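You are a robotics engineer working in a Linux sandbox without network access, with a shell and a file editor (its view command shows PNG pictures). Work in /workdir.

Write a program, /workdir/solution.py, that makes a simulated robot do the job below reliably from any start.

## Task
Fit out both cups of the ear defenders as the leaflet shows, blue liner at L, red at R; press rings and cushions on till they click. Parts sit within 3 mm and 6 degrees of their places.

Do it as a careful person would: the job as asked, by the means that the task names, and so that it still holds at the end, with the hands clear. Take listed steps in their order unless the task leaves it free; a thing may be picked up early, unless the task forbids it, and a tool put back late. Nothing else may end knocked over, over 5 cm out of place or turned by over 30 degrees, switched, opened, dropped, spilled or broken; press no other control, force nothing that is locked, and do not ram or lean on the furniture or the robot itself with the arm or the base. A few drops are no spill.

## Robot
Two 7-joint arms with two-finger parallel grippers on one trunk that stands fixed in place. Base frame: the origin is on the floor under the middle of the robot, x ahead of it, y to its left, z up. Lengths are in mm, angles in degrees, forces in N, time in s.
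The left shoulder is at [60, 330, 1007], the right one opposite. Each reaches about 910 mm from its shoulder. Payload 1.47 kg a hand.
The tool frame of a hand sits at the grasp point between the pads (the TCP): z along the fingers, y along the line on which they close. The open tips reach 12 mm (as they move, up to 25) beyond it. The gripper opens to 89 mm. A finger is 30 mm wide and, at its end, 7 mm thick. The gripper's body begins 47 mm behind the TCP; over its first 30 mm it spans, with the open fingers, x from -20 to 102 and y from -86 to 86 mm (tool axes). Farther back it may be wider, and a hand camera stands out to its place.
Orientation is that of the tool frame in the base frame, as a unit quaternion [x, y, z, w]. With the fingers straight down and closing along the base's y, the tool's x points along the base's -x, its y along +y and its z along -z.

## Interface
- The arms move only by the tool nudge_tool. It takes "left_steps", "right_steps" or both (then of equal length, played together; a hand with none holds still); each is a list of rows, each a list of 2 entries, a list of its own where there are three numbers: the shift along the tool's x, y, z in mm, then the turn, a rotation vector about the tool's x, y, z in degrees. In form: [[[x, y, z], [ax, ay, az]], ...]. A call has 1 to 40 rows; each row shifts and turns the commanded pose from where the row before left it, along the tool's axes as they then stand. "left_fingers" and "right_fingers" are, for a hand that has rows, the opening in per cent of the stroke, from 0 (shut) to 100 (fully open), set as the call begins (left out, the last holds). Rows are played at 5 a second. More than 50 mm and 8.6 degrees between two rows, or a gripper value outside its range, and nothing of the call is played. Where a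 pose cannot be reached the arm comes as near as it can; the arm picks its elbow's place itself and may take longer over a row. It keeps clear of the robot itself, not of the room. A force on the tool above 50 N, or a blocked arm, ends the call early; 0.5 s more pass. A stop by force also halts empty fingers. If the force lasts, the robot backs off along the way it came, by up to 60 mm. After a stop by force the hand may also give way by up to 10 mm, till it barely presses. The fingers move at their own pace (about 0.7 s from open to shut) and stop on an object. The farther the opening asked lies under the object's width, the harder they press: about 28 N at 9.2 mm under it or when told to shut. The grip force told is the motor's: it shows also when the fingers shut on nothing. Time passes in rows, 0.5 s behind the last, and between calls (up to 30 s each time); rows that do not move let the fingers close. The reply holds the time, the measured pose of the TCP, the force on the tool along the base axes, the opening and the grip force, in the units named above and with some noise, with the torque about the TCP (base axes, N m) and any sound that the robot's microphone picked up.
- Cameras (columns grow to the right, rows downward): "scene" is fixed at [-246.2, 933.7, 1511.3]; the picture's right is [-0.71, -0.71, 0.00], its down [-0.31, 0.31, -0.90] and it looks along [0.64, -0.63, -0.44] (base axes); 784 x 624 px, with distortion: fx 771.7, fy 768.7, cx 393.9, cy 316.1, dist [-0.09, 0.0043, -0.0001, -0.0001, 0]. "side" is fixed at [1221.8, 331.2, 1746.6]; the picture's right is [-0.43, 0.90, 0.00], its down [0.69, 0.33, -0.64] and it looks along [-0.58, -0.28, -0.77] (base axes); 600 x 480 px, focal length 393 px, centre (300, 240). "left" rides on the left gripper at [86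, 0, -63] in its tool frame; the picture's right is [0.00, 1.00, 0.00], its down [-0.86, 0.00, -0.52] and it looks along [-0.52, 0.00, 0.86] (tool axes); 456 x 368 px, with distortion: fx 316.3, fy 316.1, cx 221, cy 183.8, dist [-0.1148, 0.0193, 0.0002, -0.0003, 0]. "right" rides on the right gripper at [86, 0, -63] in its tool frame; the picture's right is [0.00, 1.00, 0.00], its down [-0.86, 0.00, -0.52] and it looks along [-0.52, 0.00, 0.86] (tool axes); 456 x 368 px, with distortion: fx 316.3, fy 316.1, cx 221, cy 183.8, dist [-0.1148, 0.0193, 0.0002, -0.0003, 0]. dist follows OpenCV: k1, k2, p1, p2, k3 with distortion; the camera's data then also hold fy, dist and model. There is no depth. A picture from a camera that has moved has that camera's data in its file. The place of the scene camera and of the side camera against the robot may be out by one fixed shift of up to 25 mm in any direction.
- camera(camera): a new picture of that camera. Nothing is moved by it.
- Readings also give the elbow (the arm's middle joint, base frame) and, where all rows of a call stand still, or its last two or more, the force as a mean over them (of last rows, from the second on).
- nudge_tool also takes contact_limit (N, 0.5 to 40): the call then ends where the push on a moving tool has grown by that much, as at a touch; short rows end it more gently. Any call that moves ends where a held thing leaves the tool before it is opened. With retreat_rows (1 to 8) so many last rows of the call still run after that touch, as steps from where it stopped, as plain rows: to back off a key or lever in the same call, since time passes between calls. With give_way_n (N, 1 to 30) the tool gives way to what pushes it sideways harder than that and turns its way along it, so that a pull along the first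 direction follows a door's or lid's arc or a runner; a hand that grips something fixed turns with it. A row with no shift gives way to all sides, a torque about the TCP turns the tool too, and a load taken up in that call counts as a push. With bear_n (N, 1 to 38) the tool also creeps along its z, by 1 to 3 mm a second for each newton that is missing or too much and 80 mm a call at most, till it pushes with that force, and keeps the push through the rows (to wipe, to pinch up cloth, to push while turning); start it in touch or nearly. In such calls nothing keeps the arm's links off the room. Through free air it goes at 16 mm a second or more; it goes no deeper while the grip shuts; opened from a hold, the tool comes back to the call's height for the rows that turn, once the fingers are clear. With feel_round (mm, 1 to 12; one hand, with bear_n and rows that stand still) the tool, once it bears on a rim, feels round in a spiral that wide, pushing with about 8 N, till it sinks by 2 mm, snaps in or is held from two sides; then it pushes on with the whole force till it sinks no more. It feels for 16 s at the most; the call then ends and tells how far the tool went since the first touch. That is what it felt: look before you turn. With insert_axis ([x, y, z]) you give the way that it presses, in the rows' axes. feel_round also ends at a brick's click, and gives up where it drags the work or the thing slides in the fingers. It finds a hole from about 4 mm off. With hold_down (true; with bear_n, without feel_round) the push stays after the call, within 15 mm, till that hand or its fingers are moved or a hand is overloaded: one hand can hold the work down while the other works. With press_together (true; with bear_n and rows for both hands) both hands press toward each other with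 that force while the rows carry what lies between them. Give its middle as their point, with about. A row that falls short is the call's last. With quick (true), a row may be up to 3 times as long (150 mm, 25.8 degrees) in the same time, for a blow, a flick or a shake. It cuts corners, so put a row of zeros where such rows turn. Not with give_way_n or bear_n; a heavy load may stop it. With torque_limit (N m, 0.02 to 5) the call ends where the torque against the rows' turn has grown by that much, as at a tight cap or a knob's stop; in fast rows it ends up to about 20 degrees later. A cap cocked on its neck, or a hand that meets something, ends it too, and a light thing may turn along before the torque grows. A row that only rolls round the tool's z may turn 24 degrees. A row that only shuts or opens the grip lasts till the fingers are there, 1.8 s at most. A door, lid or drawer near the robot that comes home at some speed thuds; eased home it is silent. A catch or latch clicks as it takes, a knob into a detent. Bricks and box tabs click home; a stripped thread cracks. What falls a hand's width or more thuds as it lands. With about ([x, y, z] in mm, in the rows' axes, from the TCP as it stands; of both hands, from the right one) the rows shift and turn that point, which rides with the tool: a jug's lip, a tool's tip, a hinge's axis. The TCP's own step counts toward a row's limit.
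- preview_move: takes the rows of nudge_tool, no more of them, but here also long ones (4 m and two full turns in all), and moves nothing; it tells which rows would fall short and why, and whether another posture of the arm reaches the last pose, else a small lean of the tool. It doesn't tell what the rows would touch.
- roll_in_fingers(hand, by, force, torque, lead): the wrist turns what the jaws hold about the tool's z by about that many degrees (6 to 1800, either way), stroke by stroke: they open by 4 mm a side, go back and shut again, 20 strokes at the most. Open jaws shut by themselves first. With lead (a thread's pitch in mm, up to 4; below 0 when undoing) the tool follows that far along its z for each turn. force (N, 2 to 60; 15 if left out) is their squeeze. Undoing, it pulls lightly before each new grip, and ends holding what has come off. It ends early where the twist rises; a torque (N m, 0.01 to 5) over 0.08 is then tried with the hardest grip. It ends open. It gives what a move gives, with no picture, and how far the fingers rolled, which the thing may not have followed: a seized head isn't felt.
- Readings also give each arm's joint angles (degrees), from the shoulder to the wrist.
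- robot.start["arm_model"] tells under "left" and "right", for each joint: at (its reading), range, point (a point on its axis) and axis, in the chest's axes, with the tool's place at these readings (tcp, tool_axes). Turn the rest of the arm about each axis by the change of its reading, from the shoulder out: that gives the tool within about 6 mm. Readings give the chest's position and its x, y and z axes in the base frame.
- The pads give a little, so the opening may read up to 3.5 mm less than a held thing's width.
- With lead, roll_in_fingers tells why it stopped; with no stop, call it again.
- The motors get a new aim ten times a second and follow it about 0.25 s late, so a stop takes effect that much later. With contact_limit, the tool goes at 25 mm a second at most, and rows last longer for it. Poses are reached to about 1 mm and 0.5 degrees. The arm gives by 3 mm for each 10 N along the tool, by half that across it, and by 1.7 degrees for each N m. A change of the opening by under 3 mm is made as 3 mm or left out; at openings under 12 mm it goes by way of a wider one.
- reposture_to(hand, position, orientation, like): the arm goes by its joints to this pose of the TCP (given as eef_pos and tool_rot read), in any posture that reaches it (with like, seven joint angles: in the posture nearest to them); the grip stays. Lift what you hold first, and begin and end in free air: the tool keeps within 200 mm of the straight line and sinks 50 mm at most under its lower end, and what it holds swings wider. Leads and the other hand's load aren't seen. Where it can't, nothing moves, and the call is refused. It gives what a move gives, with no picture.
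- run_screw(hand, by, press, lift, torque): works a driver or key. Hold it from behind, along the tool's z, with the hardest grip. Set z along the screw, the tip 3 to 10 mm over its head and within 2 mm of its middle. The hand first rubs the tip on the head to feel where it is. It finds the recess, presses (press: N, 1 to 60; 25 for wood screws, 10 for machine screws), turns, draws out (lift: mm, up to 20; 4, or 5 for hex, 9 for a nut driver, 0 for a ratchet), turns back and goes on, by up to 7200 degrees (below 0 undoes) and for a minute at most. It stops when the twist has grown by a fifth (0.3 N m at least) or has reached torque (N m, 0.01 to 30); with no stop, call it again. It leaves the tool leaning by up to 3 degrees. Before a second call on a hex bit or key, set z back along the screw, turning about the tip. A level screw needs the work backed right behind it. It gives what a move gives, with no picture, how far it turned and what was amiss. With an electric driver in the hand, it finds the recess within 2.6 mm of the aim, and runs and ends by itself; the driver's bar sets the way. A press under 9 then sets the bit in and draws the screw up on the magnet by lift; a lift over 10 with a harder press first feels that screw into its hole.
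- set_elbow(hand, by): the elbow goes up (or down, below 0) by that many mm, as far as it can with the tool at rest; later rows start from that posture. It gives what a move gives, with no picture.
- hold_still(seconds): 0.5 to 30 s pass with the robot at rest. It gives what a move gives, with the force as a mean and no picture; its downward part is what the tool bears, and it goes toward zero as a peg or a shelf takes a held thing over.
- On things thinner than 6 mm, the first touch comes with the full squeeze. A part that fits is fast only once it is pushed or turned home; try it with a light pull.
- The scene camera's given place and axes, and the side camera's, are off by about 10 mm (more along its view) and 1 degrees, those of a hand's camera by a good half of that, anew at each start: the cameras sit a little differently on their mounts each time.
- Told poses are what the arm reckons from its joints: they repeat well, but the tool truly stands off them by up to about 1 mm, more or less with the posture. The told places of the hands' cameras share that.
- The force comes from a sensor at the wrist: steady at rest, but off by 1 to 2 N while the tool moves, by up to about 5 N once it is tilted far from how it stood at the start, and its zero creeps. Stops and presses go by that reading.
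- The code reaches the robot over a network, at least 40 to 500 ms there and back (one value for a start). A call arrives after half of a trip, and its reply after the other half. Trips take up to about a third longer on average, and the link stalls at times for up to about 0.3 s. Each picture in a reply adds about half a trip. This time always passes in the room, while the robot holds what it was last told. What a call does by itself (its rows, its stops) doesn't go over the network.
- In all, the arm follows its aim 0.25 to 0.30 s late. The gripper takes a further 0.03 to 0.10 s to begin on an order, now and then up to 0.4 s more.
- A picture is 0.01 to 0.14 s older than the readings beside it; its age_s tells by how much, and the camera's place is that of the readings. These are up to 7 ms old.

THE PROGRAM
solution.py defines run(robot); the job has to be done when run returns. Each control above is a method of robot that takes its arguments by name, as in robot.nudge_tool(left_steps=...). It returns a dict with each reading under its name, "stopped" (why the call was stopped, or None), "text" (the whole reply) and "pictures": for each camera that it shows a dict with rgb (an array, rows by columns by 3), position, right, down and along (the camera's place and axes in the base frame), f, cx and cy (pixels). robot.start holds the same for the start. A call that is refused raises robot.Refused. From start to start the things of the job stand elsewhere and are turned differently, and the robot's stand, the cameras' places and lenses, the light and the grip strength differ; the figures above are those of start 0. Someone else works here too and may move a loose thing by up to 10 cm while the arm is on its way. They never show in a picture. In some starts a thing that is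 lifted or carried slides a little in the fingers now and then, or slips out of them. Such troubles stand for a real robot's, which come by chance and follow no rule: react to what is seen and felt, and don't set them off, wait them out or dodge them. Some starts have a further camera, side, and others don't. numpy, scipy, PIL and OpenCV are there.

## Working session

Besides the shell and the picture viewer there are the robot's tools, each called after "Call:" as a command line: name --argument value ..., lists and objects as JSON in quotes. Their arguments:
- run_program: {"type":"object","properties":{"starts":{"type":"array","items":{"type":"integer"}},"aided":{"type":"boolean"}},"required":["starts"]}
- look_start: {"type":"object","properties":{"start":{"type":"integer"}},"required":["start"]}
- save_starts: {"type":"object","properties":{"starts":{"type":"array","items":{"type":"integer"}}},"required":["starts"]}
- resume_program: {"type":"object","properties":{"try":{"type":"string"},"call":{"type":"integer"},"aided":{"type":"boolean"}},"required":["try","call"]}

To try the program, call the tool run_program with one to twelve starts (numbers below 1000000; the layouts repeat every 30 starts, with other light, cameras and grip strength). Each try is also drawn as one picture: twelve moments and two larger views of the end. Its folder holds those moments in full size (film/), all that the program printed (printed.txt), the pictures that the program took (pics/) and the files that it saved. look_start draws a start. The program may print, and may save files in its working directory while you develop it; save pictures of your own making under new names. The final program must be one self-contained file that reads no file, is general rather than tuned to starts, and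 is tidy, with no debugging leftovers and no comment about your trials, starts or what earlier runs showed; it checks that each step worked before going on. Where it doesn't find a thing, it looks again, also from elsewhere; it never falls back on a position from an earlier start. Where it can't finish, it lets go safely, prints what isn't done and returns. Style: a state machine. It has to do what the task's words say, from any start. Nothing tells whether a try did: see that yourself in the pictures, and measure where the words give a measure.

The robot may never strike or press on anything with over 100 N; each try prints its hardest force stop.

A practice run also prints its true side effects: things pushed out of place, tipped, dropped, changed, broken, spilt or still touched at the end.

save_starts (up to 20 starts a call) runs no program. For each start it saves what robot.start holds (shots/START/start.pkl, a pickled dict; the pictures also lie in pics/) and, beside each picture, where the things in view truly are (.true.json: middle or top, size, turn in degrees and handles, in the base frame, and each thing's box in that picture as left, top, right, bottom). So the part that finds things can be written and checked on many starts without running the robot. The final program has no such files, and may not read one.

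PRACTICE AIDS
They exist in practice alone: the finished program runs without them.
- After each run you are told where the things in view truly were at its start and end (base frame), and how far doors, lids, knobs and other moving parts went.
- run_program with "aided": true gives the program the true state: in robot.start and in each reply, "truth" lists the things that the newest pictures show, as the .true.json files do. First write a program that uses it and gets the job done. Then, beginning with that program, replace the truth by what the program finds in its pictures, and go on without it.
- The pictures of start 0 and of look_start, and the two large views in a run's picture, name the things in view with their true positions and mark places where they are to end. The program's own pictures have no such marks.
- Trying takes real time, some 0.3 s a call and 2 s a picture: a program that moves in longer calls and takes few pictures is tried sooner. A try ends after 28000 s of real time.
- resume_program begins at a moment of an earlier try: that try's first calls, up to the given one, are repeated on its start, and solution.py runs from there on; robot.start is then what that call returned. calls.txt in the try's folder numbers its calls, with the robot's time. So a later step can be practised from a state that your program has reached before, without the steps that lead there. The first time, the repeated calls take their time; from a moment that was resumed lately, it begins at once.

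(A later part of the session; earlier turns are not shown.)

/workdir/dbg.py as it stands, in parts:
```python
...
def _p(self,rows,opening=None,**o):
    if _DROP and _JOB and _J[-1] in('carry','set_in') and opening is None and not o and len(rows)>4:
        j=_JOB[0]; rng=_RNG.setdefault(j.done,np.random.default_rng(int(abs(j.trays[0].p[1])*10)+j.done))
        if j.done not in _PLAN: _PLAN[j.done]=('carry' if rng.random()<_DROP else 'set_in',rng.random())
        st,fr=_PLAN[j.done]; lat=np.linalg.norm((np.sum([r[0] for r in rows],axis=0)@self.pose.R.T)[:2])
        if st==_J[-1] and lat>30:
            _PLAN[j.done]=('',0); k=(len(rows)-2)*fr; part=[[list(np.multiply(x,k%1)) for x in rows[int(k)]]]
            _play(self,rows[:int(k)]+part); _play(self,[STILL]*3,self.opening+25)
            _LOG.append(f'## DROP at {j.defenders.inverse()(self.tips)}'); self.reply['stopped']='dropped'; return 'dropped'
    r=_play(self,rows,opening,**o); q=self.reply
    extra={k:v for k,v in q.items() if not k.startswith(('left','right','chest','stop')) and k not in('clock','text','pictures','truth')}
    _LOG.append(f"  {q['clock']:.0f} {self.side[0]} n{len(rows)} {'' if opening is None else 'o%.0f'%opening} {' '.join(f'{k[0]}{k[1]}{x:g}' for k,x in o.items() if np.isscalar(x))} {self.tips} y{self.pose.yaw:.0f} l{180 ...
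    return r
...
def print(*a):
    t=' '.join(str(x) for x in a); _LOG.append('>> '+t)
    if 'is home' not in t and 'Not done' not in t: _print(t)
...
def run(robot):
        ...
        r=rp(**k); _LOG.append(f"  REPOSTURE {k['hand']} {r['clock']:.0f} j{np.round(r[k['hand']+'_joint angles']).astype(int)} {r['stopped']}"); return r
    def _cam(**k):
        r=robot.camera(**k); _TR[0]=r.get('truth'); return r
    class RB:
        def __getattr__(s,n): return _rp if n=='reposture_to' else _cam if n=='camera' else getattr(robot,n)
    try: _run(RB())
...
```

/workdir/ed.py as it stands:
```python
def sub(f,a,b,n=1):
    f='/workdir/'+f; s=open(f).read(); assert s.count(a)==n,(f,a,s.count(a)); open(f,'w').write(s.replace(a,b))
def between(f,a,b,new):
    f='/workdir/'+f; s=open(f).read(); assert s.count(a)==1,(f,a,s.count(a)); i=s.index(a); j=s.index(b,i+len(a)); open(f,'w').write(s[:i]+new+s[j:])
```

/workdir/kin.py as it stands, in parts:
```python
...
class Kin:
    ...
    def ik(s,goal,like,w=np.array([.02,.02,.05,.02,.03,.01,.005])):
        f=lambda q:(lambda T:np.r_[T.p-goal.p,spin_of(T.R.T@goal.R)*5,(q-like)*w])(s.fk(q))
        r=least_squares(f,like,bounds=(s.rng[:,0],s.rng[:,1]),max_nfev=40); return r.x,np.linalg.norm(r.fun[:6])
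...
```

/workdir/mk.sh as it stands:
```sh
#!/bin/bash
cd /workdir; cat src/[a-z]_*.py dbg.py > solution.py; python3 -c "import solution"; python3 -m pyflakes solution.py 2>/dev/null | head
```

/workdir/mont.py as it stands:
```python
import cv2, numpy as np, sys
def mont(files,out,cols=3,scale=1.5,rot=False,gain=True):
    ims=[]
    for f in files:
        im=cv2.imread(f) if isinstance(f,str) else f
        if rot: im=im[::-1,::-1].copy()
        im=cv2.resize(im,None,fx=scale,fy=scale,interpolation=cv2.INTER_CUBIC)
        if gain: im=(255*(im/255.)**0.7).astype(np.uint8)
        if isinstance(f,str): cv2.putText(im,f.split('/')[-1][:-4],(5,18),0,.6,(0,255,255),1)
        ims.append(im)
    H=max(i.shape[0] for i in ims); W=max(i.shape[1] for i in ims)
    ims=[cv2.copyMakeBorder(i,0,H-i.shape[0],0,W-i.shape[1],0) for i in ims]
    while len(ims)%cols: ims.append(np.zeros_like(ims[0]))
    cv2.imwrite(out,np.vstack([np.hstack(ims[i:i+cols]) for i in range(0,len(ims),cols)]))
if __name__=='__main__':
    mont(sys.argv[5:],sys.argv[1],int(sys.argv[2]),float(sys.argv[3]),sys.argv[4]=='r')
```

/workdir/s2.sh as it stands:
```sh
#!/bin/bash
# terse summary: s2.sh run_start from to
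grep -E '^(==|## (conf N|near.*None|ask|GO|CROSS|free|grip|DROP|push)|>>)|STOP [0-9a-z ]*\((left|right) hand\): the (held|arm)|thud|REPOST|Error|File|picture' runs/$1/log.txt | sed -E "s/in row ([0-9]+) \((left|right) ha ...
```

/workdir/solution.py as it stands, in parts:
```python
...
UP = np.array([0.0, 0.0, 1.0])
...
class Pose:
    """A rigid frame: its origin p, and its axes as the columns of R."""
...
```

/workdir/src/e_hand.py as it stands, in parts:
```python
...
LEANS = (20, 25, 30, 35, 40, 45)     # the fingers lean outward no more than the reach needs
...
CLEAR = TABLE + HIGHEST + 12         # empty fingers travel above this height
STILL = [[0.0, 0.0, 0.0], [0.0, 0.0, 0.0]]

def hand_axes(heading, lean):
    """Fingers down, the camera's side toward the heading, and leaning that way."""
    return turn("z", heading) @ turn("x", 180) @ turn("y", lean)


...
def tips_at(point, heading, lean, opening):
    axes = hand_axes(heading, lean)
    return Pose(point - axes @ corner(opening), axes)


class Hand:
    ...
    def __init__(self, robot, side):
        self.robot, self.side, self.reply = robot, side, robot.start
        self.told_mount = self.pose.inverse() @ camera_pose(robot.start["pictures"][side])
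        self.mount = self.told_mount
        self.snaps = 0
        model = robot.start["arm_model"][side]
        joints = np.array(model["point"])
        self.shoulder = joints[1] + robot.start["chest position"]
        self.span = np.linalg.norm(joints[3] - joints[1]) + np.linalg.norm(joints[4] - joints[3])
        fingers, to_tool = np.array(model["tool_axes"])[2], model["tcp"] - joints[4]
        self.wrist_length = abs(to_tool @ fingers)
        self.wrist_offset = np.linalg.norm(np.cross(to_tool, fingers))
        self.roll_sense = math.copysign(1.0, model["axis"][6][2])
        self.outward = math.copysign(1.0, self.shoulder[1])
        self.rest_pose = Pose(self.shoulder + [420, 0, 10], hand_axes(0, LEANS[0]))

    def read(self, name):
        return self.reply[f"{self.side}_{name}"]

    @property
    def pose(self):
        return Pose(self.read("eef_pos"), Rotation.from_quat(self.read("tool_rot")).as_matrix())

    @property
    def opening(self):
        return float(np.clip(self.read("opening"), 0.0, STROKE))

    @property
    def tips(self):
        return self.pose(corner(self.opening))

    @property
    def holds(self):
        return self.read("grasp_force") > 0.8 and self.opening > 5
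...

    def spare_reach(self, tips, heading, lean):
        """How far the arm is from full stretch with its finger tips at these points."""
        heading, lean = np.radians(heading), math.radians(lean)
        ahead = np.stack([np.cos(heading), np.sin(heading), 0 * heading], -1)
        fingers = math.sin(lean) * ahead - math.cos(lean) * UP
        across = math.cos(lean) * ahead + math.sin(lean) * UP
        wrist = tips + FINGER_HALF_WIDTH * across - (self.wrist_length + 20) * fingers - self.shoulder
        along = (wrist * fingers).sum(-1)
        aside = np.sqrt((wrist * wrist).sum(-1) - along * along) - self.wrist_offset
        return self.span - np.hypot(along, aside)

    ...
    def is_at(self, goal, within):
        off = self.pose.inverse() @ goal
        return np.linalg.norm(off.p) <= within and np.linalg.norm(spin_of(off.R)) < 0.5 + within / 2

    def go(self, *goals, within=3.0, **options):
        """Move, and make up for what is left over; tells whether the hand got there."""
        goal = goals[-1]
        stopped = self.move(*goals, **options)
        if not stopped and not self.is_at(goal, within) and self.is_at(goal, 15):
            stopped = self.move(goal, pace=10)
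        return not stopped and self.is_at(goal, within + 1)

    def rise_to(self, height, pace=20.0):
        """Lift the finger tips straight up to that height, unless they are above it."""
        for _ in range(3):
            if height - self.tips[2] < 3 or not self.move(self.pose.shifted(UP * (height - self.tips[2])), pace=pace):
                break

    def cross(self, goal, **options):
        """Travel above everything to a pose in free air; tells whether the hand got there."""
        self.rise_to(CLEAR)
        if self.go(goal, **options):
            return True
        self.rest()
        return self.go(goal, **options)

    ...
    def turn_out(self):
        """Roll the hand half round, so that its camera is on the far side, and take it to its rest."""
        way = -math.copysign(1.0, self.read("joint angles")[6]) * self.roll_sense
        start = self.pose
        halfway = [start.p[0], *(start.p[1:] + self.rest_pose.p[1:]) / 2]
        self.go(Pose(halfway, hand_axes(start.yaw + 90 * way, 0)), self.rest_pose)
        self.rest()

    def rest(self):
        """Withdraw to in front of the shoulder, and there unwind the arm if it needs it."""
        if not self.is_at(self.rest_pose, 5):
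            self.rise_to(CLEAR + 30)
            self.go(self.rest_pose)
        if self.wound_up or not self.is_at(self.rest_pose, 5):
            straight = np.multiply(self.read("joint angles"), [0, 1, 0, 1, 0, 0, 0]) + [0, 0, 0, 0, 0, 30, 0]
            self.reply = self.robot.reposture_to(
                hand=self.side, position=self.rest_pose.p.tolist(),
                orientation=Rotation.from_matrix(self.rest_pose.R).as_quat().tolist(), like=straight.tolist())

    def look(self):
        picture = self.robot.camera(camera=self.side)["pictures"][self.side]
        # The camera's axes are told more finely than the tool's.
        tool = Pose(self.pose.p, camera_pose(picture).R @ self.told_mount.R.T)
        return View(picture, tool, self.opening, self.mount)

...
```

```bash
cd /workdir && cat dev.py | head -20; cat > t19.py <<'EOF'
from kin import *
k=Kin('right')
like=np.array([0,20,0,100,0,40,0.])
for lean in (20,12):
 for z in (860,900,950,1000):
  print(lean,z,end=' ')
  for x in (520,560,580,600,620):
    q,e=k.ik(tips_at(np.array([x,-380.,z]),0,lean,88),like); print(np.rint(q[[1,3,5]]).astype(int),round(e),end=' | ')
  print()
print('near work')
for lean in (20,30,45):
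 for z in (760,830,870):
  print(lean,z,end=' ')
  for x in (500,540,580,620):
    q,e=k.ik(tips_at(np.array([x,-300.,z]),0,lean,88),like); print(np.rint(q[[1,3,5]]).astype(int),round(e),end=' | ')
  print()
EOF
python3 t19.py; grep -E "cushion tray|foam tray|ear cushion|cup liner" truth_all.txt | awk '{gsub(/[\[,]/,"");print $3}' | sort -n | head -5
```

```text
import pickle, glob, json, time
exec(''.join(open(f).read() for f in sorted(glob.glob('/workdir/src/[a-z]_*.py'))))
from mont import mont
np.set_printoptions(precision=1,suppress=True,linewidth=170)
def draw(v,items,scale=1.0):
    im=cv2.resize(v.rgb[...,::-1].astype(np.uint8),None,fx=scale,fy=scale,interpolation=cv2.INTER_CUBIC)
    c=cv2.resize(v.clear,im.shape[1::-1]); im[cv2.Canny(c,10,20)>0]=(0,120,255)
    for th,pose,txt in items:
        for u in v.pixels(pose(th.contours(pose.inverse()(v.camera.p)).reshape(-1,3))): cv2.circle(im,tuple(np.rint(((u+.5)*scale-.5)*16).astype(int)),8,(255,0,255),-1,cv2.LINE_AA,4)
        u=v.pixels(pose.p[None])[0]*scale; cv2.putText(im,txt,(int(u[0])-30,int(u[1])),0,.45,(0,255,255),1)
    return im
20 860 [ -2 143  19] 0 | [  5 135  20] 0 | [  8 131  21] 0 | [ 11 126  22] 0 | [ 15 122  24] 0 | 
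20 900 [ -7 141  26] 0 | [  0 133  27] 0 | [  4 129  28] 0 | [  7 124  29] 0 | [ 11 120  30] 0 | 
20 950 [-12 137  35] 0 | [ -4 129  36] 0 | [ -1 125  36] 0 | [  3 120  37] 0 | [  7 116  38] 0 | 
20 1000 [-15 131  44] 0 | [ -7 123  44] 0 | [ -3 119  44] 0 | [  0 115  45] 0 | [  4 111  45] 0 | 
12 860 [  1 136  31] 0 | [  8 127  33] 0 | [ 11 123  34] 0 | [ 15 118  35] 0 | [ 18 113  37] 0 | 
12 900 [ -3 133  38] 0 | [  4 125  39] 0 | [  8 120  40] 0 | [ 11 116  41] 0 | [ 15 111  42] 0 | 
12 950 [ -7 128  47] 0 | [  1 120  47] 0 | [  4 116  48] 0 | [  8 111  49] 0 | [ 12 107  50] 0 | 
12 1000 [ -9 123  55] 0 | [ -2 115  55] 0 | [  2 110  56] 0 | [  6 106  57] 0 | [ 10 101  58] 0 | 
near work
20 760 [ 12 149  -1] 0 | [ 17 141   2] 0 | [ 22 133   5] 0 | [ 27 124   9] 0 | 
20 830 [ -1 149  12] 0 | [  5 141  14] 0 | [ 12 132  16] 0 | [ 18 123  19] 0 | 
20 870 [ -7 147  20] 0 | [  0 139  21] 0 | [  7 131  23] 0 | [ 13 122  25] 0 | 
30 760 [ 14 156 -20] 0 | [ 19 148 -16] 0 | [ 23 140 -12] 0 | [ 27 131  -8] 0 | 
30 830 [ -1 153  -3] 0 | [  5 147  -2] 0 | [ 10 140  -1] 0 | [ 16 132   2] 0 | 
30 870 [-10 155   4] 0 | [ -2 148   5] 0 | [  4 139   6] 0 | [ 11 131   8] 0 | 
45 760 [ 26 160 -51] 0 | [ 27 153 -46] 0 | [ 30 146 -40] 0 | [ 33 138 -36] 0 | 
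45 830 [  5 164 -35] 0 | [ 10 157 -32] 0 | [ 15 149 -29] 0 | [ 19 141 -25] 0 | 
45 870 [ -5 165 -25] 0 | [  1 157 -23] 0 | [  7 149 -21] 0 | [ 12 141 -19] 0 | 
532.0
532.0
533.0
535.0
535.0
```

```bash
cd /workdir && mkdir -p old/v12 && cp src/*.py old/v12/ && cat ed.py && cat > /tmp/e1.py <<'EOF'
import sys; sys.path.insert(0,'/workdir')
from ed import *
f='src/e_hand.py'
sub(f,'''        self.rest_pose = Pose(self.shoulder + [420, 0, 10], hand_axes(0, LEANS[0]))''',
'''        self.rest_pose = Pose(self.shoulder + [560, 40 * self.outward, -70], hand_axes(0, LEANS[0]))''')
sub(f,'''    def spare_reach(self, tips, heading, lean):''','''    @property
    def elbow_swing(self):
        """How far the elbow stands out of the upright plane through shoulder and wrist."""
        aside = np.cross(UP, self.pose((0, 0, -self.wrist_length)) - self.shoulder)
        return abs((self.read("elbow") - self.shoulder) @ aside) / np.linalg.norm(aside)

    def spare_reach(self, tips, heading, lean):''')
sub(f,'''    def cross(self, goal, **options):
        """Travel above everything to a pose in free air; tells whether the hand got there."""
        self.rise_to(CLEAR)
''','''    def raise_elbow(self):
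        """Keep the elbow up: left alone, it drifts out to the side, where a wall may be."""
        if self.elbow_swing > 50:
            with suppress(self.robot.Refused):
                self.reply = self.robot.set_elbow(hand=self.side, by=120)

    def cross(self, goal, **options):
        """Travel above everything to a pose in free air; tells whether the hand got there."""
        self.rise_to(CLEAR)
        self.raise_elbow()
''')
sub(f,'''        start = self.pose
        halfway''','''        self.raise_elbow()
        start = self.pose
        halfway''')
between(f,'''        if not self.is_at(self.rest_pose, 5):
            self.rise_to(CLEAR + 30)''','''    def look(self):''','''        if not self.is_at(self.rest_pose, 5):
            self.rise_to(CLEAR + 30)
            self.raise_elbow()
            self.go(self.rest_pose)
        self.raise_elbow()
        if self.wound_up or not self.is_at(self.rest_pose, 5):
            self.reply = self.robot.reposture_to(
                hand=self.side, position=self.rest_pose.p.tolist(),
                orientation=Rotation.from_matrix(self.rest_pose.R).as_quat().tolist(), like=STRAIGHT_ARM)

''')
sub(f,'''STILL = [[0.0''','''STRAIGHT_ARM = [0, 10, 0, 120, 0, 30, 0]     # joint angles, with nothing rolled
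STILL = [[0.0''')
f='dbg.py'
sub(f,"j{np.round(self.read('joint angles')).astype(int)[2:]}","j{np.round(self.read('joint angles')).astype(int)} e{self.read('elbow')[1]:.0f}")
sub(f,"    def _cam(**k):","""    def _el(**k):
        r=robot.set_elbow(**k); _LOG.append(f"  ELBOW {k['hand']} {r['clock']:.0f} j{np.round(r[k['hand']+'_joint angles']).astype(int)} e{r[k['hand']+'_elbow'][1]:.0f} {r['stopped']}"); return r
    def _cam(**k):""")
sub(f,"_rp if n=='reposture_to' else","_rp if n=='reposture_to' else _el if n=='set_elbow' else")
EOF
python3 /tmp/e1.py && ./mk.sh && sed -n '/def rest/,/def look_at/p' src/e_hand.py; grep -n "^_DROP" solution.py
```

```text
def sub(f,a,b,n=1):
    f='/workdir/'+f; s=open(f).read(); assert s.count(a)==n,(f,a,s.count(a)); open(f,'w').write(s.replace(a,b))
def between(f,a,b,new):
    f='/workdir/'+f; s=open(f).read(); assert s.count(a)==1,(f,a,s.count(a)); i=s.index(a); j=s.index(b,i+len(a)); open(f,'w').write(s[:i]+new+s[j:])
    def rest(self):
        """Withdraw to in front of the shoulder, and there unwind the arm if it needs it."""
        if not self.is_at(self.rest_pose, 5):
            self.rise_to(CLEAR + 30)
            self.raise_elbow()
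            self.go(self.rest_pose)
        self.raise_elbow()
        if self.wound_up or not self.is_at(self.rest_pose, 5):
            self.reply = self.robot.reposture_to(
                hand=self.side, position=self.rest_pose.p.tolist(),
                orientation=Rotation.from_matrix(self.rest_pose.R).as_quat().tolist(), like=STRAIGHT_ARM)

    def look(self):
        picture = self.robot.camera(camera=self.side)["pictures"][self.side]
        # The camera's axes are told more finely than the tool's.
        tool = Pose(self.pose.p, camera_pose(picture).R @ self.told_mount.R.T)
        return View(picture, tool, self.opening, self.mount)

    def look_at(self, point, distance, heading=0.0, opening=STROKE):
1558:_DROP=0; _RNG={}; _PLAN={}; _TR=[None]; _EXTRA=False; _LOG=[]; _VIEWS=[]; _J=[]
```

Call:
run_program --starts '[42,43,44,45,46,47,48,49]'

```text
start 42: the program ran to its end; ended at 539 s after 267 calls; force stops 0; side effects: none; picture: runs/019_start42/film.png
truly, at the start (base frame, mm): ear defenders middle [685.0, 100.0, 768.0], turned 160.0 degrees; damper pad middle [717.0, 451.0, 762.0], turned -85.0 degrees; cup liner middle [614.0, 356.0, 759.0], turned -92.0 degrees; damper pad middle [718.0, 357.0, 762.0], turned -92.0 degrees; cup liner middle [613.0, 450.0, 759.0], turned -86.0 degrees; clamp ring middle [698.0, -125.0, 762.0], turned -85.0 degrees; ear cushion middle [592.0, -128.0, 763.0], turned -90.0 degrees; clamp ring middle [702.0, -221.0, 762.0], turned -90.0 degrees; ear cushion middle [596.0, -224.0, 763.0], turned -86.0 degrees; cushion tray middle [647.0, -174.0, 755.0], turned -88.0 degrees
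truly, at the end (base frame, mm): ear defenders middle [621.0, 61.0, 768.0], turned -85.0 degrees; damper pad middle [680.0, 0.0, 762.0], turned -84.0 degrees; cup liner middle [669.0, 131.0, 775.0], turned -85.0 degrees; damper pad middle [668.0, 131.0, 762.0], turned -85.0 degrees; cup liner middle [680.0, 0.0, 775.0], turned -85.0 degrees; clamp ring middle [668.0, 131.0, 788.0], turned -84.0 degrees; ear cushion middle [668.0, 131.0, 800.0], turned -84.0 degrees; clamp ring middle [680.0, 0.0, 788.0], turned -85.0 degrees; ear cushion middle [680.0, 0.0, 800.0], turned -85.0 degrees; foam tray middle [666.0, 404.0, 755.0], turned -89.0 degrees; cushion tray middle [647.0, -174.0, 755.0], turned -88.0 degrees; case lid middle [853.0, 392.0, 769.0], turned to -0.0 degrees (shut 0.0, open 170.0); leaflet middle [882.0, -270.0, 883.0], turned -90.0 degrees; spare case middle [853.0, 392.0, 759.0], turned -96.0 degrees; case lid middle [854.0, 472.0, 769.0], turned to -0.0 degrees (shut 0.0, open 170.0); spare case middle [854.0, 472.0, 759.0], turned -83.0 degrees
truly, parts that move: case lid turns from 0 (shut) to 170 (open) degrees: -0 at the start, -0 to -0 on the way, -0 at the end; case lid turns from 0 (shut) to 170 (open) degrees: -0 at the start, -0 to -0 on the way, -0 at the end; case lid turns from 0 (shut) to 170 (open) degrees: -0 at the start, -0 to -0 on the way, -0 at the end; case lid turns from 0 (shut) to 170 (open) degrees: -0 at the start, -0 to -0 on the way, -0 at the end; case lid turns from 0 (shut) to 170 (open) degrees: -0 at the start, -0 to -0 on the way, -0 at the end
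Both cups are fitted out.

start 43: the program ran to its end; ended at 439 s after 253 calls; force stops 0; side effects: none; picture: runs/019_start43/film.png
truly, at the start (base frame, mm): ear defenders middle [675.0, 45.0, 768.0], turned 4.0 degrees; damper pad middle [687.0, 374.0, 762.0], turned -87.0 degrees; cup liner middle [582.0, 282.0, 759.0], turned -94.0 degrees; damper pad middle [686.0, 280.0, 762.0], turned -94.0 degrees; cup liner middle [583.0, 376.0, 759.0], turned -88.0 degrees; clamp ring middle [692.0, -169.0, 762.0], turned -83.0 degrees; ear cushion middle [586.0, -176.0, 763.0], turned -88.0 degrees; clamp ring middle [698.0, -265.0, 762.0], turned -88.0 degrees; ear cushion middle [592.0, -272.0, 763.0], turned -84.0 degrees; cushion tray middle [642.0, -221.0, 755.0], turned -86.0 degrees; foam tray middle [634.0, 328.0, 755.0], turned -91.0 degrees
truly, at the end (base frame, mm): ear defenders middle [638.0, 37.0, 768.0], turned -85.0 degrees; damper pad middle [697.0, -24.0, 762.0], turned -86.0 degrees; cup liner middle [686.0, 108.0, 775.0], turned -85.0 degrees; damper pad middle [686.0, 107.0, 762.0], turned -85.0 degrees; cup liner middle [697.0, -23.0, 775.0], turned -85.0 degrees; clamp ring middle [686.0, 108.0, 788.0], turned -87.0 degrees; ear cushion middle [686.0, 108.0, 800.0], turned -87.0 degrees; clamp ring middle [697.0, -24.0, 788.0], turned -85.0 degrees; ear cushion middle [697.0, -24.0, 800.0], turned -85.0 degrees; foam tray middle [634.0, 328.0, 755.0], turned -91.0 degrees; cushion tray middle [642.0, -221.0, 755.0], turned -86.0 degrees; leaflet middle [882.0, -320.0, 883.0], turned -90.0 degrees; case lid middle [853.0, 342.0, 769.0], turned to -0.0 degrees (shut 0.0, open 170.0); case lid middle [854.0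, 422.0, 769.0], turned to -0.0 degrees (shut 0.0, open 170.0); spare case middle [853.0, 342.0, 759.0], turned -96.0 degrees; spare case middle [854.0, 422.0, 759.0], turned -83.0 degrees
truly, parts that move: case lid turns from 0 (shut) to 170 (open) degrees: -0 at the start, -0 to -0 on the way, -0 at the end; case lid turns from 0 (shut) to 170 (open) degrees: -0 at the start, -0 to -0 on the way, -0 at the end; case lid turns from 0 (shut) to 170 (open) degrees: -0 at the start, -0 to -0 on the way, -0 at the end; case lid turns from 0 (shut) to 170 (open) degrees: -0 at the start, -0 to -0 on the way, -0 at the end
Both cups are fitted out.

start 44: the program ran to its end; ended at 428 s after 251 calls; force stops 0; side effects: none; picture: runs/019_start44/film.png
truly, at the start (base frame, mm): ear defenders middle [709.0, -72.0, 768.0], turned -1.0 degrees; damper pad middle [749.0, 273.0, 762.0], turned -80.0 degrees; cup liner middle [655.0, 169.0, 759.0], turned -87.0 degrees; damper pad middle [758.0, 180.0, 762.0], turned -87.0 degrees; cup liner middle [646.0, 263.0, 759.0], turned -81.0 degrees; clamp ring middle [751.0, -300.0, 762.0], turned -83.0 degrees; ear cushion middle [645.0, -307.0, 763.0], turned -88.0 degrees; clamp ring middle [757.0, -396.0, 762.0], turned -88.0 degrees; ear cushion middle [652.0, -403.0, 763.0], turned -84.0 degrees
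truly, at the end (base frame, mm): ear defenders middle [666.0, -13.0, 768.0], turned -97.0 degrees; damper pad middle [711.0, -85.0, 762.0], turned -97.0 degrees; cup liner middle [728.0, 45.0, 775.0], turned -97.0 degrees; damper pad middle [728.0, 45.0, 762.0], turned -97.0 degrees; cup liner middle [710.0, -85.0, 775.0], turned -97.0 degrees; clamp ring middle [728.0, 46.0, 788.0], turned -97.0 degrees; ear cushion middle [728.0, 46.0, 800.0], turned -97.0 degrees; clamp ring middle [711.0, -85.0, 788.0], turned -97.0 degrees; ear cushion middle [711.0, -85.0, 800.0], turned -97.0 degrees; cushion tray middle [701.0, -351.0, 755.0], turned -86.0 degrees; foam tray middle [702.0, 221.0, 755.0], turned -84.0 degrees; leaflet middle [932.0, -470.0, 883.0], turned -90.0 degrees; case lid middle [904.0, 272.0, 769.0], turned to -0.0 degrees (shut 0.0, open 170.0); spare case middle [904.0, 272.0, 759.0], turned -83.0 degrees; case lid middle [903.0, 192.0, 769.0], turned to -0.0 degrees (shut 0.0, open 170.0); spare case middle [903.0, 192.0, 759.0], turned -96.0 degrees
truly, parts that move: case lid turns from 0 (shut) to 170 (open) degrees: -0 at the start, -0 to -0 on the way, -0 at the end; case lid turns from 0 (shut) to 170 (open) degrees: -0 at the start, -0 to -0 on the way, -0 at the end; case lid turns from 0 (shut) to 170 (open) degrees: -0 at the start, -0 to -0 on the way, -0 at the end; case lid turns from 0 (shut) to 170 (open) degrees: -0 at the start, -0 to -0 on the way, -0 at the end; case lid turns from 0 (shut) to 170 (open) degrees: -0 at the start, -0 to -0 on the way, -0 at the end
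Both cups are fitted out.

start 45: the program ran to its end; ended at 533 s after 305 calls; force stops 0; side effects: none; picture: runs/019_start45/film.png
truly, at the start (base frame, mm): ear defenders middle [712.0, 30.0, 768.0], turned -101.0 degrees; damper pad middle [777.0, 404.0, 762.0], turned -81.0 degrees; cup liner middle [681.0, 302.0, 759.0], turned -88.0 degrees; damper pad middle [785.0, 310.0, 762.0], turned -88.0 degrees; cup liner middle [674.0, 395.0, 759.0], turned -82.0 degrees; clamp ring middle [744.0, -182.0, 762.0], turned -83.0 degrees; ear cushion middle [638.0, -190.0, 763.0], turned -88.0 degrees; clamp ring middle [751.0, -278.0, 762.0], turned -88.0 degrees; ear cushion middle [645.0, -285.0, 763.0], turned -84.0 degrees
truly, at the end (base frame, mm): ear defenders middle [661.0, -7.0, 768.0], turned -91.0 degrees; damper pad middle [713.0, -74.0, 762.0], turned -91.0 degrees; cup liner middle [715.0, 59.0, 775.0], turned -91.0 degrees; damper pad middle [715.0, 58.0, 762.0], turned -91.0 degrees; cup liner middle [713.0, -74.0, 775.0], turned -90.0 degrees; clamp ring middle [715.0, 58.0, 788.0], turned -91.0 degrees; ear cushion middle [715.0, 58.0, 800.0], turned -91.0 degrees; clamp ring middle [714.0, -74.0, 788.0], turned -90.0 degrees; ear cushion middle [714.0, -74.0, 800.0], turned -91.0 degrees; foam tray middle [729.0, 353.0, 755.0], turned -85.0 degrees; cushion tray middle [694.0, -267.0, 755.0], turned -87.0 degrees; leaflet middle [930.0, -321.0, 883.0], turned -90.0 degrees; case lid middle [903.0, 342.0, 769.0], turned to -0.0 degrees (shut 0.0, open 170.0); case lid middle [904.0, 422.0, 769.0], turned to -0.0 degrees (shut 0.0, open 170.0); spare case middle [903.0, 342.0, 759.0], turned -96.0 degrees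; spare case middle [904.0, 422.0, 759.0], turned -83.0 degrees
truly, parts that move: case lid turns from 0 (shut) to 170 (open) degrees: -0 at the start, -0 to -0 on the way, -0 at the end; case lid turns from 0 (shut) to 170 (open) degrees: -0 at the start, -0 to -0 on the way, -0 at the end; case lid turns from 0 (shut) to 170 (open) degrees: -0 at the start, -0 to -0 on the way, -0 at the end; case lid turns from 0 (shut) to 170 (open) degrees: -0 at the start, -0 to -0 on the way, -0 at the end; case lid turns from 0 (shut) to 170 (open) degrees: -0 at the start, -0 to -0 on the way, -0 at the end
Both cups are fitted out.

start 46: the program ran to its end; ended at 486 s after 271 calls; force stops 1, the hardest at 50 N; side effects: none; picture: runs/019_start46/film.png
truly, at the start (base frame, mm): ear defenders middle [705.0, 16.0, 768.0], turned -102.0 degrees; damper pad middle [714.0, 351.0, 762.0], turned -87.0 degrees; cup liner middle [609.0, 259.0, 759.0], turned -94.0 degrees; damper pad middle [713.0, 257.0, 762.0], turned -94.0 degrees; cup liner middle [610.0, 353.0, 759.0], turned -88.0 degrees; clamp ring middle [703.0, -216.0, 762.0], turned -90.0 degrees; ear cushion middle [597.0, -211.0, 763.0], turned -95.0 degrees; clamp ring middle [698.0, -312.0, 762.0], turned -95.0 degrees; ear cushion middle [592.0, -307.0, 763.0], turned -91.0 degrees; foam tray middle [662.0, 305.0, 755.0], turned -91.0 degrees
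truly, at the end (base frame, mm): ear defenders middle [661.0, 9.0, 768.0], turned -95.0 degrees; damper pad middle [709.0, -61.0, 762.0], turned -95.0 degrees; cup liner middle [720.0, 71.0, 775.0], turned -94.0 degrees; damper pad middle [720.0, 70.0, 762.0], turned -95.0 degrees; cup liner middle [709.0, -60.0, 775.0], turned -95.0 degrees; clamp ring middle [721.0, 71.0, 788.0], turned -95.0 degrees; ear cushion middle [721.0, 71.0, 800.0], turned -95.0 degrees; clamp ring middle [709.0, -61.0, 788.0], turned -96.0 degrees; ear cushion middle [709.0, -61.0, 800.0], turned -96.0 degrees; foam tray middle [662.0, 305.0, 755.0], turned -91.0 degrees; cushion tray middle [648.0, -261.0, 755.0], turned -93.0 degrees; leaflet middle [882.0, -370.0, 883.0], turned -90.0 degrees; case lid middle [854.0, 372.0, 769.0], turned to -0.0 degrees (shut 0.0, open 170.0); spare case middle [854.0, 372.0, 759.0], turned -83.0 degrees; case lid middle [853.0, 292.0, 769.0], turned to -0.0 degrees (shut 0.0, open 170.0); spare case middle [853.0, 292.0, 759.0], turned -96.0 degrees
truly, parts that move: case lid turns from 0 (shut) to 170 (open) degrees: -0 at the start, -0 to -0 on the way, -0 at the end; case lid turns from 0 (shut) to 170 (open) degrees: -0 at the start, -0 to -0 on the way, -0 at the end; case lid turns from 0 (shut) to 170 (open) degrees: -0 at the start, -0 to -0 on the way, -0 at the end; case lid turns from 0 (shut) to 170 (open) degrees: -0 at the start, -0 to -0 on the way, -0 at the end; case lid turns from 0 (shut) to 170 (open) degrees: -0 at the start, -0 to -0 on the way, -0 at the end
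Both cups are fitted out.

start 47: the program ran to its end; ended at 538 s after 268 calls; force stops 0; side effects: none; picture: runs/019_start47/film.png
truly, at the start (base frame, mm): ear defenders middle [708.0, 77.0, 768.0], turned -91.0 degrees; damper pad middle [780.0, 372.0, 762.0], turned -83.0 degrees; cup liner middle [681.0, 273.0, 759.0], turned -90.0 degrees; damper pad middle [785.0, 278.0, 762.0], turned -90.0 degrees; cup liner middle [676.0, 366.0, 759.0], turned -84.0 degrees; clamp ring middle [753.0, -135.0, 762.0], turned -88.0 degrees; ear cushion middle [647.0, -132.0, 763.0], turned -93.0 degrees; clamp ring middle [750.0, -231.0, 762.0], turned -93.0 degrees; ear cushion middle [644.0, -228.0, 763.0], turned -89.0 degrees
truly, at the end (base frame, mm): ear defenders middle [671.0, 47.0, 768.0], turned -73.0 degrees; damper pad middle [741.0, -1.0, 762.0], turned -74.0 degrees; cup liner middle [703.0, 124.0, 775.0], turned -74.0 degrees; damper pad middle [703.0, 125.0, 762.0], turned -73.0 degrees; cup liner middle [740.0, -1.0, 775.0], turned -73.0 degrees; clamp ring middle [703.0, 125.0, 788.0], turned -74.0 degrees; ear cushion middle [703.0, 125.0, 800.0], turned -73.0 degrees; clamp ring middle [741.0, -1.0, 788.0], turned -74.0 degrees; ear cushion middle [741.0, -1.0, 800.0], turned -74.0 degrees; foam tray middle [730.0, 322.0, 755.0], turned -87.0 degrees; cushion tray middle [698.0, -182.0, 755.0], turned -91.0 degrees; leaflet middle [932.0, -320.0, 883.0], turned -90.0 degrees; case lid middle [903.0, 342.0, 769.0], turned to -0.0 degrees (shut 0.0, open 170.0); case lid middle [904.0, 422.0, 769.0], turned to -0.0 degrees (shut 0.0, open 170.0); spare case middle [903.0, 342.0, 759.0], turned -96.0 degrees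; spare case middle [904.0, 422.0, 759.0], turned -83.0 degrees
truly, parts that move: case lid turns from 0 (shut) to 170 (open) degrees: -0 at the start, -0 to -0 on the way, -0 at the end; case lid turns from 0 (shut) to 170 (open) degrees: -0 at the start, -0 to -0 on the way, -0 at the end; case lid turns from 0 (shut) to 170 (open) degrees: -0 at the start, -0 to -0 on the way, -0 at the end; case lid turns from 0 (shut) to 170 (open) degrees: -0 at the start, -0 to -0 on the way, -0 at the end
Both cups are fitted out.

start 48: the program ran to its end; ended at 609 s after 299 calls; force stops 0; side effects: none; picture: runs/019_start48/film.png
truly, at the start (base frame, mm): ear defenders middle [687.0, -29.0, 768.0], turned -86.0 degrees; damper pad middle [761.0, 260.0, 762.0], turned -89.0 degrees; cup liner middle [652.0, 172.0, 759.0], turned -96.0 degrees; damper pad middle [756.0, 166.0, 762.0], turned -96.0 degrees; cup liner middle [657.0, 265.0, 759.0], turned -90.0 degrees; clamp ring middle [749.0, -292.0, 762.0], turned -83.0 degrees; ear cushion middle [644.0, -299.0, 763.0], turned -88.0 degrees; clamp ring middle [756.0, -388.0, 762.0], turned -88.0 degrees; ear cushion middle [650.0, -395.0, 763.0], turned -84.0 degrees
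truly, at the end (base frame, mm): ear defenders middle [669.0, -19.0, 768.0], turned -100.0 degrees; damper pad middle [710.0, -94.0, 762.0], turned -101.0 degrees; cup liner middle [733.0, 37.0, 775.0], turned -101.0 degrees; damper pad middle [734.0, 37.0, 762.0], turned -100.0 degrees; cup liner middle [710.0, -93.0, 775.0], turned -101.0 degrees; clamp ring middle [734.0, 36.0, 788.0], turned -100.0 degrees; ear cushion middle [734.0, 36.0, 800.0], turned -100.0 degrees; clamp ring middle [710.0, -94.0, 788.0], turned -101.0 degrees; ear cushion middle [710.0, -94.0, 800.0], turned -101.0 degrees; cushion tray middle [700.0, -343.0, 755.0], turned -86.0 degrees; foam tray middle [707.0, 216.0, 755.0], turned -93.0 degrees; leaflet middle [932.0, -470.0, 883.0], turned -90.0 degrees; case lid middle [904.0, 272.0, 769.0], turned to -0.0 degrees (shut 0.0, open 170.0); spare case middle [904.0, 272.0, 759.0], turned -83.0 degrees; case lid middle [903.0, 192.0, 769.0], turned to -0.0 degrees (shut 0.0, open 170.0); spare case middle [903.0, 192.0, 759.0], turned -96.0 degrees
truly, parts that move: case lid turns from 0 (shut) to 170 (open) degrees: -0 at the start, -0 to -0 on the way, -0 at the end; case lid turns from 0 (shut) to 170 (open) degrees: -0 at the start, -0 to -0 on the way, -0 at the end; case lid turns from 0 (shut) to 170 (open) degrees: -0 at the start, -0 to -0 on the way, -0 at the end; case lid turns from 0 (shut) to 170 (open) degrees: -0 at the start, -0 to -0 on the way, -0 at the end; case lid turns from 0 (shut) to 170 (open) degrees: -0 at the start, -0 to -0 on the way, -0 at the end; case lid turns from 0 (shut) to 170 (open) degrees: -0 at the start, -0 to -0 on the way, -0 at the end
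Both cups are fitted out.

start 49: the program ran to its end; ended at 614 s after 314 calls; force stops 0; side effects: none; picture: runs/019_start49/film.png
truly, at the start (base frame, mm): ear defenders middle [635.0, -30.0, 768.0], turned -98.0 degrees; damper pad middle [740.0, 266.0, 762.0], turned -90.0 degrees; cup liner middle [629.0, 179.0, 759.0], turned -97.0 degrees; damper pad middle [733.0, 172.0, 762.0], turned -97.0 degrees; cup liner middle [636.0, 273.0, 759.0], turned -91.0 degrees; clamp ring middle [701.0, -230.0, 762.0], turned -83.0 degrees; ear cushion middle [595.0, -237.0, 763.0], turned -88.0 degrees; clamp ring middle [707.0, -326.0, 762.0], turned -88.0 degrees; ear cushion middle [601.0, -333.0, 763.0], turned -84.0 degrees; cushion tray middle [651.0, -281.0, 755.0], turned -86.0 degrees
truly, at the end (base frame, mm): ear defenders middle [643.0, -38.0, 768.0], turned -98.0 degrees; damper pad middle [686.0, -110.0, 762.0], turned -99.0 degrees; cup liner middle [705.0, 20.0, 775.0], turned -98.0 degrees; damper pad middle [705.0, 20.0, 762.0], turned -98.0 degrees; cup liner middle [686.0, -111.0, 775.0], turned -98.0 degrees; clamp ring middle [705.0, 20.0, 788.0], turned -98.0 degrees; ear cushion middle [705.0, 20.0, 800.0], turned -98.0 degrees; clamp ring middle [686.0, -111.0, 788.0], turned -98.0 degrees; ear cushion middle [686.0, -111.0, 800.0], turned -98.0 degrees; cushion tray middle [651.0, -281.0, 755.0], turned -86.0 degrees; foam tray middle [685.0, 222.0, 755.0], turned -94.0 degrees; leaflet middle [882.0, -420.0, 883.0], turned -90.0 degrees; case lid middle [854.0, 322.0, 769.0], turned to -0.0 degrees (shut 0.0, open 170.0); spare case middle [854.0, 322.0, 759.0], turned -83.0 degrees; case lid middle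 [853.0, 242.0, 769.0], turned to -0.0 degrees (shut 0.0, open 170.0); spare case middle [853.0, 242.0, 759.0], turned -96.0 degrees
truly, parts that move: case lid turns from 0 (shut) to 170 (open) degrees: -0 at the start, -0 to -0 on the way, -0 at the end; case lid turns from 0 (shut) to 170 (open) degrees: -0 at the start, -0 to -0 on the way, -0 at the end; case lid turns from 0 (shut) to 170 (open) degrees: -0 at the start, -0 to -0 on the way, -0 at the end; case lid turns from 0 (shut) to 170 (open) degrees: -0 at the start, -0 to -0 on the way, -0 at the end; case lid turns from 0 (shut) to 170 (open) degrees: -0 at the start, -0 to -0 on the way, -0 at the end
Both cups are fitted out.
```

```bash
cd /workdir; for s in 42 43 44 45 46 47 48 49; do echo "=== $s"; ./s2.sh 019_start$s | sed -E 's/ p [0-9]+//g; s/[0-9] approach [0-9] pick \| ?//; s/[0-9] carry [0-9] set_in [0-9] check [0-9] press [0-9] check/ok/g' | grep -v -E '^(ok|[0-9] approach [0-9] pick ok) \| >> The' | cut -c1-260; grep -c ELBOW runs/019_start$s/log.txt; grep -oE " e-?[0-9]+" runs/019_start$s/log.txt | tr -d ' e-' | sort -n | tail -1; done
```

```text
=== 42
0 prepare 0 survey p0 p1 p2 p3 p4 p5 p6 p7 p8 p9 p10 p11 0 fd p12 p13 0 fd p14 0 approach p15 0 pick p16 0 carry p17 0 set_in p18 0 check p19 0 press 0 check p20 | >> The damper pad HOME
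1 approach p21 1 pick p22 1 carry p23 1 set_in p24 1 check p25 1 press 1 check p26 | >> The damper pad HOME
2 approach p27 2 pick p28 2 carry p29 2 set_in p30 2 check p31 2 press 2 check p32 | >> The blue liner HOME
3 approach p33 3 pick p34 3 carry p35 3 set_in p36 3 check p37 3 press 3 check p38 | >> The red liner HOME
4 approach p39 4 pick p40 4 carry p41 | near m-1.00 None
4 put_down | free place [591 210 750]
4 fd p42 4 approach p43 4 pick p44 4 carry p45 4 set_in p46 4 check p47 4 press | STOP 4: the held thing left the tool; the commanded p 
4 check p48 | >> The clamp ring HOME
5 approach p49 5 pick p50 5 carry p51 5 set_in p52 5 check p53 5 press | STOP 3: the held thing left the tool; the commanded 
5 check p54 | >> The clamp ring HOME
6 approach p55 6 pick p56 6 carry p57 6 set_in p58 6 check p59 6 press | STOP 3: the held thing left the tool; the commanded 
6 check p60 | >> The cushion HOME
7 approach p61 7 pick p62 7 carry p63 7 set_in p64 7 check p65 7 press | STOP 3: the held thing left the tool; the commanded 
7 check p66 | >> The cushion HOME
8 finish | >> Both cups are fitted out.
0
387
=== 43
0 prepare 0 survey p0 p1 p2 p3 p4 p5 p6 p7 p8 p9 p10 p11 0 fd p12 p13 0 fd p14 0 approach p15 0 pick p16 0 carry p17 0 set_in p18 0 check p19 0 press 0 check p20 | >> The damper pad HOME
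1 approach p21 1 pick p22 1 carry p23 1 set_in p24 1 check p25 1 press 1 check p26 | >> The damper pad HOME
2 approach p27 2 pick p28 2 carry p29 2 set_in p30 2 check p31 2 press 2 check p32 | >> The blue liner HOME
3 approach p33 3 pick p34 3 carry p35 3 set_in p36 3 check p37 3 press 3 check p38 | >> The red liner HOME
4 approach p39 4 pick p40 4 carry p41 4 set_in p42 4 check p43 4 press | STOP 4: the held thing left the tool; the commanded 
4 check p44 | >> The clamp ring HOME
5 approach p45 5 pick p46 5 carry p47 5 set_in p48 5 check p49 5 press | STOP 4: the held thing left the tool; the commanded 
5 check p50 | >> The clamp ring HOME
6 approach p51 6 pick p52 6 carry p53 6 set_in p54 6 check p55 6 press 6 check | STOP 3: the held thing left the tool; the commanded 
p56 | >> The cushion HOME
7 approach p57 7 pick p58 7 carry p59 7 set_in p60 7 check p61 7 press | STOP 3: the held thing left the tool; the commanded 
7 check p62 | >> The cushion HOME
8 finish | >> Both cups are fitted out.
2
391
=== 44
0 prepare 0 survey p0 p1 p2 p3 p4 p5 p6 p7 p8 p9 p10 p11 0 fd p12 p13 0 fd p14 0 approach p15 0 pick p16 0 carry p17 0 set_in p18 0 check p19 0 press 0 check p20 | >> The damper pad HOME
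1 approach p21 1 pick p22 1 carry p23 1 set_in p24 1 check p25 1 press 1 check p26 | >> The damper pad HOME
2 approach p27 2 pick p28 2 carry p29 2 set_in p30 2 check p31 2 press 2 check p32 | >> The blue liner HOME
3 approach p33 3 pick p34 3 carry p35 3 set_in p36 3 check p37 3 press 3 check p38 | >> The red liner HOME
4 approach p39 4 pick p40 4 carry p41 4 set_in p42 4 check p43 4 press 4 check p44 | >> The clamp ring HOME
5 approach p45 5 pick p46 5 carry p47 5 set_in p48 5 check p49 5 press | STOP 3: the held thing left the tool; the commanded 
5 check p50 | >> The clamp ring HOME
6 approach p51 6 pick p52 6 carry p53 6 set_in p54 6 check p55 6 press | STOP 3: the held thing left the tool; the commanded 
6 check p56 | >> The cushion HOME
7 approach p57 7 pick p58 7 carry p59 7 set_in p60 7 check p61 7 press | STOP 3: the held thing left the tool; the commanded 
7 check p62 | >> The cushion HOME
8 finish | >> Both cups are fitted out.
3
391
=== 45
0 prepare 0 survey p0 p1 p2 p3 p4 p5 p6 p7 p8 p9 p10 p11 0 fd p12 p13 0 fd p14 p15 0 fd p16 0 approach p17 0 pick p18 0 carry p19 0 set_in p20 0 check p21 0 press 0 check p22 | >> The damper pad HOME
1 approach p23 1 pick p24 1 carry p25 1 set_in p26 1 check p27 1 press 1 check p28 | >> The damper pad HOME
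2 approach p29 2 pick p30 2 carry p31 2 set_in p32 2 check p33 2 press 2 check p34 | >> The blue liner HOME
3 approach p35 3 pick p36 3 carry p37 3 set_in p38 3 check p39 3 press 3 check p40 | >> The red liner HOME
4 approach p41 4 pick p42 4 carry p43 4 set_in p44 4 check p45 4 press 4 check p46 | >> The clamp ring HOME
5 approach p47 5 pick p48 5 carry p49 5 set_in p50 5 check p51 5 press | STOP 3: the held thing left the tool; the commanded 
5 check p52 | >> The clamp ring HOME
6 approach p53 6 pick p54 6 carry p55 6 set_in p56 6 check p57 6 press | STOP 3: the held thing left the tool; the commanded 
6 check p58 | >> The cushion HOME
7 approach p59 7 pick p60 7 carry p61 7 set_in p62 7 put_down | free place [711 -183 754]
STOP 6: the held thing left the tool; the commanded 
7 search_part p63 p64 p65 | askew 0.93 [710 -124 798] y4 t1
7 pick 7 carry p66 | near m-1.00 None
7 put_down | free place [664 -218 754]
7 fd p67 p68 7 fd p69 7 approach p70 7 pick p71 7 carry p72 7 set_in p73 7 check p74 7 press | STOP 3: the held thing left the tool; the commanded 
7 check p75 | >> The cushion HOME
8 finish | >> Both cups are fitted out.
2
377
=== 46
0 prepare 0 survey p0 p1 p2 p3 p4 p5 p6 p7 p8 p9 p10 p11 0 fd p12 p13 0 fd p14 0 approach p15 0 pick p16 0 carry | STOP 4: the held thing left the tool; the commanded p 
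p17 0 search_part p18 0 approach p19 0 pick p20 0 carry p21 0 set_in p22 0 check p23 0 press 0 check p24 | >> The damper pad HOME
1 approach p25 1 pick p26 1 carry p27 1 set_in p28 1 check p29 1 press 1 check p30 | >> The damper pad HOME
2 approach p31 2 pick p32 2 carry p33 2 set_in p34 2 check p35 2 press 2 check p36 | >> The blue liner HOME
3 approach p37 3 pick p38 3 carry p39 3 set_in p40 3 check p41 3 press 3 check p42 | >> The red liner HOME
4 approach p43 4 pick p44 4 carry p45 4 set_in p46 4 check p47 4 press | STOP 3: the held thing left the tool; the commanded 
4 check p48 4 press | STOP 12: the arm was blocked; the commanded pose is {'heard': 'snap'}
4 check p49 | >> The clamp ring HOME
5 approach p50 5 pick p51 5 carry p52 5 set_in p53 5 check p54 5 press | STOP 4: the held thing left the tool; the commanded 
5 check p55 | >> The clamp ring HOME
6 approach p56 6 pick p57 6 carry p58 6 set_in p59 6 check p60 6 press 6 check p61 | >> The cushion HOME
7 approach p62 7 pick p63 7 carry p64 7 set_in p65 7 check p66 7 press | STOP 3: the held thing left the tool; the commanded 
7 check p67 | >> The cushion HOME
8 finish | >> Both cups are fitted out.
1
362
=== 47
0 prepare 0 survey p0 p1 p2 p3 p4 p5 p6 p7 p8 p9 p10 p11 0 fd p12 p13 0 fd p14 0 approach p15 0 pick p16 0 carry p17 0 set_in p18 0 check p19 0 press 0 check p20 | >> The damper pad HOME
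1 approach p21 1 pick p22 1 carry p23 1 set_in p24 1 check p25 1 press 1 check p26 | >> The damper pad HOME
2 approach p27 2 pick p28 2 carry p29 2 set_in p30 2 check p31 2 press 2 check p32 | >> The blue liner HOME
3 approach p33 3 pick p34 3 carry p35 3 set_in p36 3 check p37 3 press 3 check p38 | >> The red liner HOME
4 approach p39 4 pick p40 4 carry p41 4 put_down | free place [749 -133 754]
4 fd p42 4 approach p43 4 pick p44 4 carry p45 4 set_in p46 4 check p47 4 press | STOP 4: the held thing left the tool; the commanded 
4 check p48 | >> The clamp ring HOME
5 approach p49 5 pick p50 5 carry p51 5 set_in p52 5 check p53 5 press | STOP 2: the held thing left the tool; the commanded 
5 check p54 | >> The clamp ring HOME
6 approach p55 6 pick p56 6 carry p57 6 set_in p58 6 check p59 6 press | STOP 3: the held thing left the tool; the commanded 
6 check p60 | >> The cushion HOME
7 approach p61 7 pick p62 7 carry p63 7 set_in p64 7 check p65 7 press 7 check p66 | >> The cushion HOME
8 finish | >> Both cups are fitted out.
1
396
=== 48
0 prepare 0 survey p0 p1 p2 p3 p4 p5 p6 p7 p8 p9 p10 p11 0 fd p12 p13 0 fd p14 0 approach p15 0 pick p16 0 carry p17 0 set_in p18 0 check p19 0 press 0 check p20 | >> The damper pad HOME
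1 approach p21 1 pick p22 | near m-1.00 None
1 approach p23 p24 p25 | askew 0.53 [777 303 782] y-2 t65
1 search_part p26 1 approach p27 1 pick p28 1 carry p29 1 set_in p30 1 check p31 1 press 1 check p32 | >> The damper pad HOME
2 approach p33 2 pick p34 2 carry p35 2 set_in p36 2 check p37 2 press 2 check p38 | >> The blue liner HOME
3 approach p39 3 pick p40 3 carry p41 3 set_in p42 3 check p43 3 press 3 check p44 | >> The red liner HOME
4 approach p45 4 pick p46 4 carry p47 4 set_in p48 4 check p49 4 press 4 check | STOP 3: the held thing left the tool; the commanded 
p50 | >> The clamp ring HOME
5 approach p51 5 pick p52 5 carry p53 5 set_in p54 5 check p55 5 press | STOP 4: the held thing left the tool; the commanded 
5 check p56 | >> The clamp ring HOME
6 approach p57 6 pick p58 6 carry p59 6 put_down | free place [654 169 754]
6 fd p60 6 approach p61 6 pick p62 6 carry p63 6 set_in p64 6 check p65 6 press | STOP 3: the held thing left the tool; the commanded p 
6 check p66 | >> The cushion HOME
7 approach p67 7 pick p68 7 carry p69 7 put_down | free place [639 -178 750]
7 fd p70 7 approach p71 7 pick p72 7 carry p73 7 set_in p74 7 check p75 7 press | STOP 3: the held thing left the tool; the commanded 
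7 check p76 | >> The cushion HOME
8 finish | >> Both cups are fitted out.
1
351
=== 49
0 prepare 0 survey p0 p1 p2 p3 p4 p5 p6 p7 p8 p9 p10 p11 0 fd p12 0 approach p13 0 pick p14 0 carry p15 0 set_in p16 0 check p17 0 press 0 check p18 | >> The damper pad HOME
1 approach p19 1 pick p20 1 carry p21 1 set_in p22 1 check p23 1 press 1 check p24 | >> The damper pad HOME
2 approach p25 2 pick p26 2 carry | STOP 8: the held thing left the tool; the commanded p 
p27 2 search_part p28 p29 p30 | askew 0.52 [616 51 762] y52 t75
p31 p32 2 approach p33 p34 p35 | askew 0.46 [612 61 809] y50 t63
2 search_part p36 p37 p38 | askew 0.55 [607 59 772] y-3 t42
p39 p40 2 approach p41 p42 p43 | askew 0.60 [607 58 770] y2 t26
2 pick | grip left ('sides', -75, -8, 0) c19 o86 s59 of [606 60 765] y1.8 t26
STOP 3: the held thing left the tool; the commanded p 
2 approach p44 p45 p46 | askew 0.73 [603 53 767] y6 t27
2 pick | grip left ('sides', 0, 16, 0) c16 o65 s42 of [604 51 763] y5.7 t27
2 put_down | free place [644 174 754]
2 fd p47 2 approach p48 2 pick p49 2 carry p50 2 set_in p51 2 check p52 2 press 2 check p53 | >> The blue liner HOME
3 approach p54 3 pick p55 3 carry p56 3 set_in p57 3 check p58 3 press 3 check p59 | >> The red liner HOME
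4 approach p60 4 pick p61 4 carry p62 4 set_in p63 4 check p64 4 press | STOP 4: the held thing left the tool; the commanded 
4 check p65 | >> The clamp ring HOME
5 approach p66 5 pick p67 5 carry p68 5 set_in p69 5 check p70 5 press | STOP 4: the held thing left the tool; the commanded 
5 check p71 | >> The clamp ring HOME
6 approach p72 6 pick p73 6 carry p74 6 set_in p75 6 check p76 6 press | STOP 3: the held thing left the tool; the commanded 
6 check p77 | >> The cushion HOME
7 approach p78 7 pick p79 7 carry p80 7 set_in p81 7 check p82 7 press 7 check p83 | >> The cushion HOME
8 finish | >> Both cups are fitted out.
4
392
```

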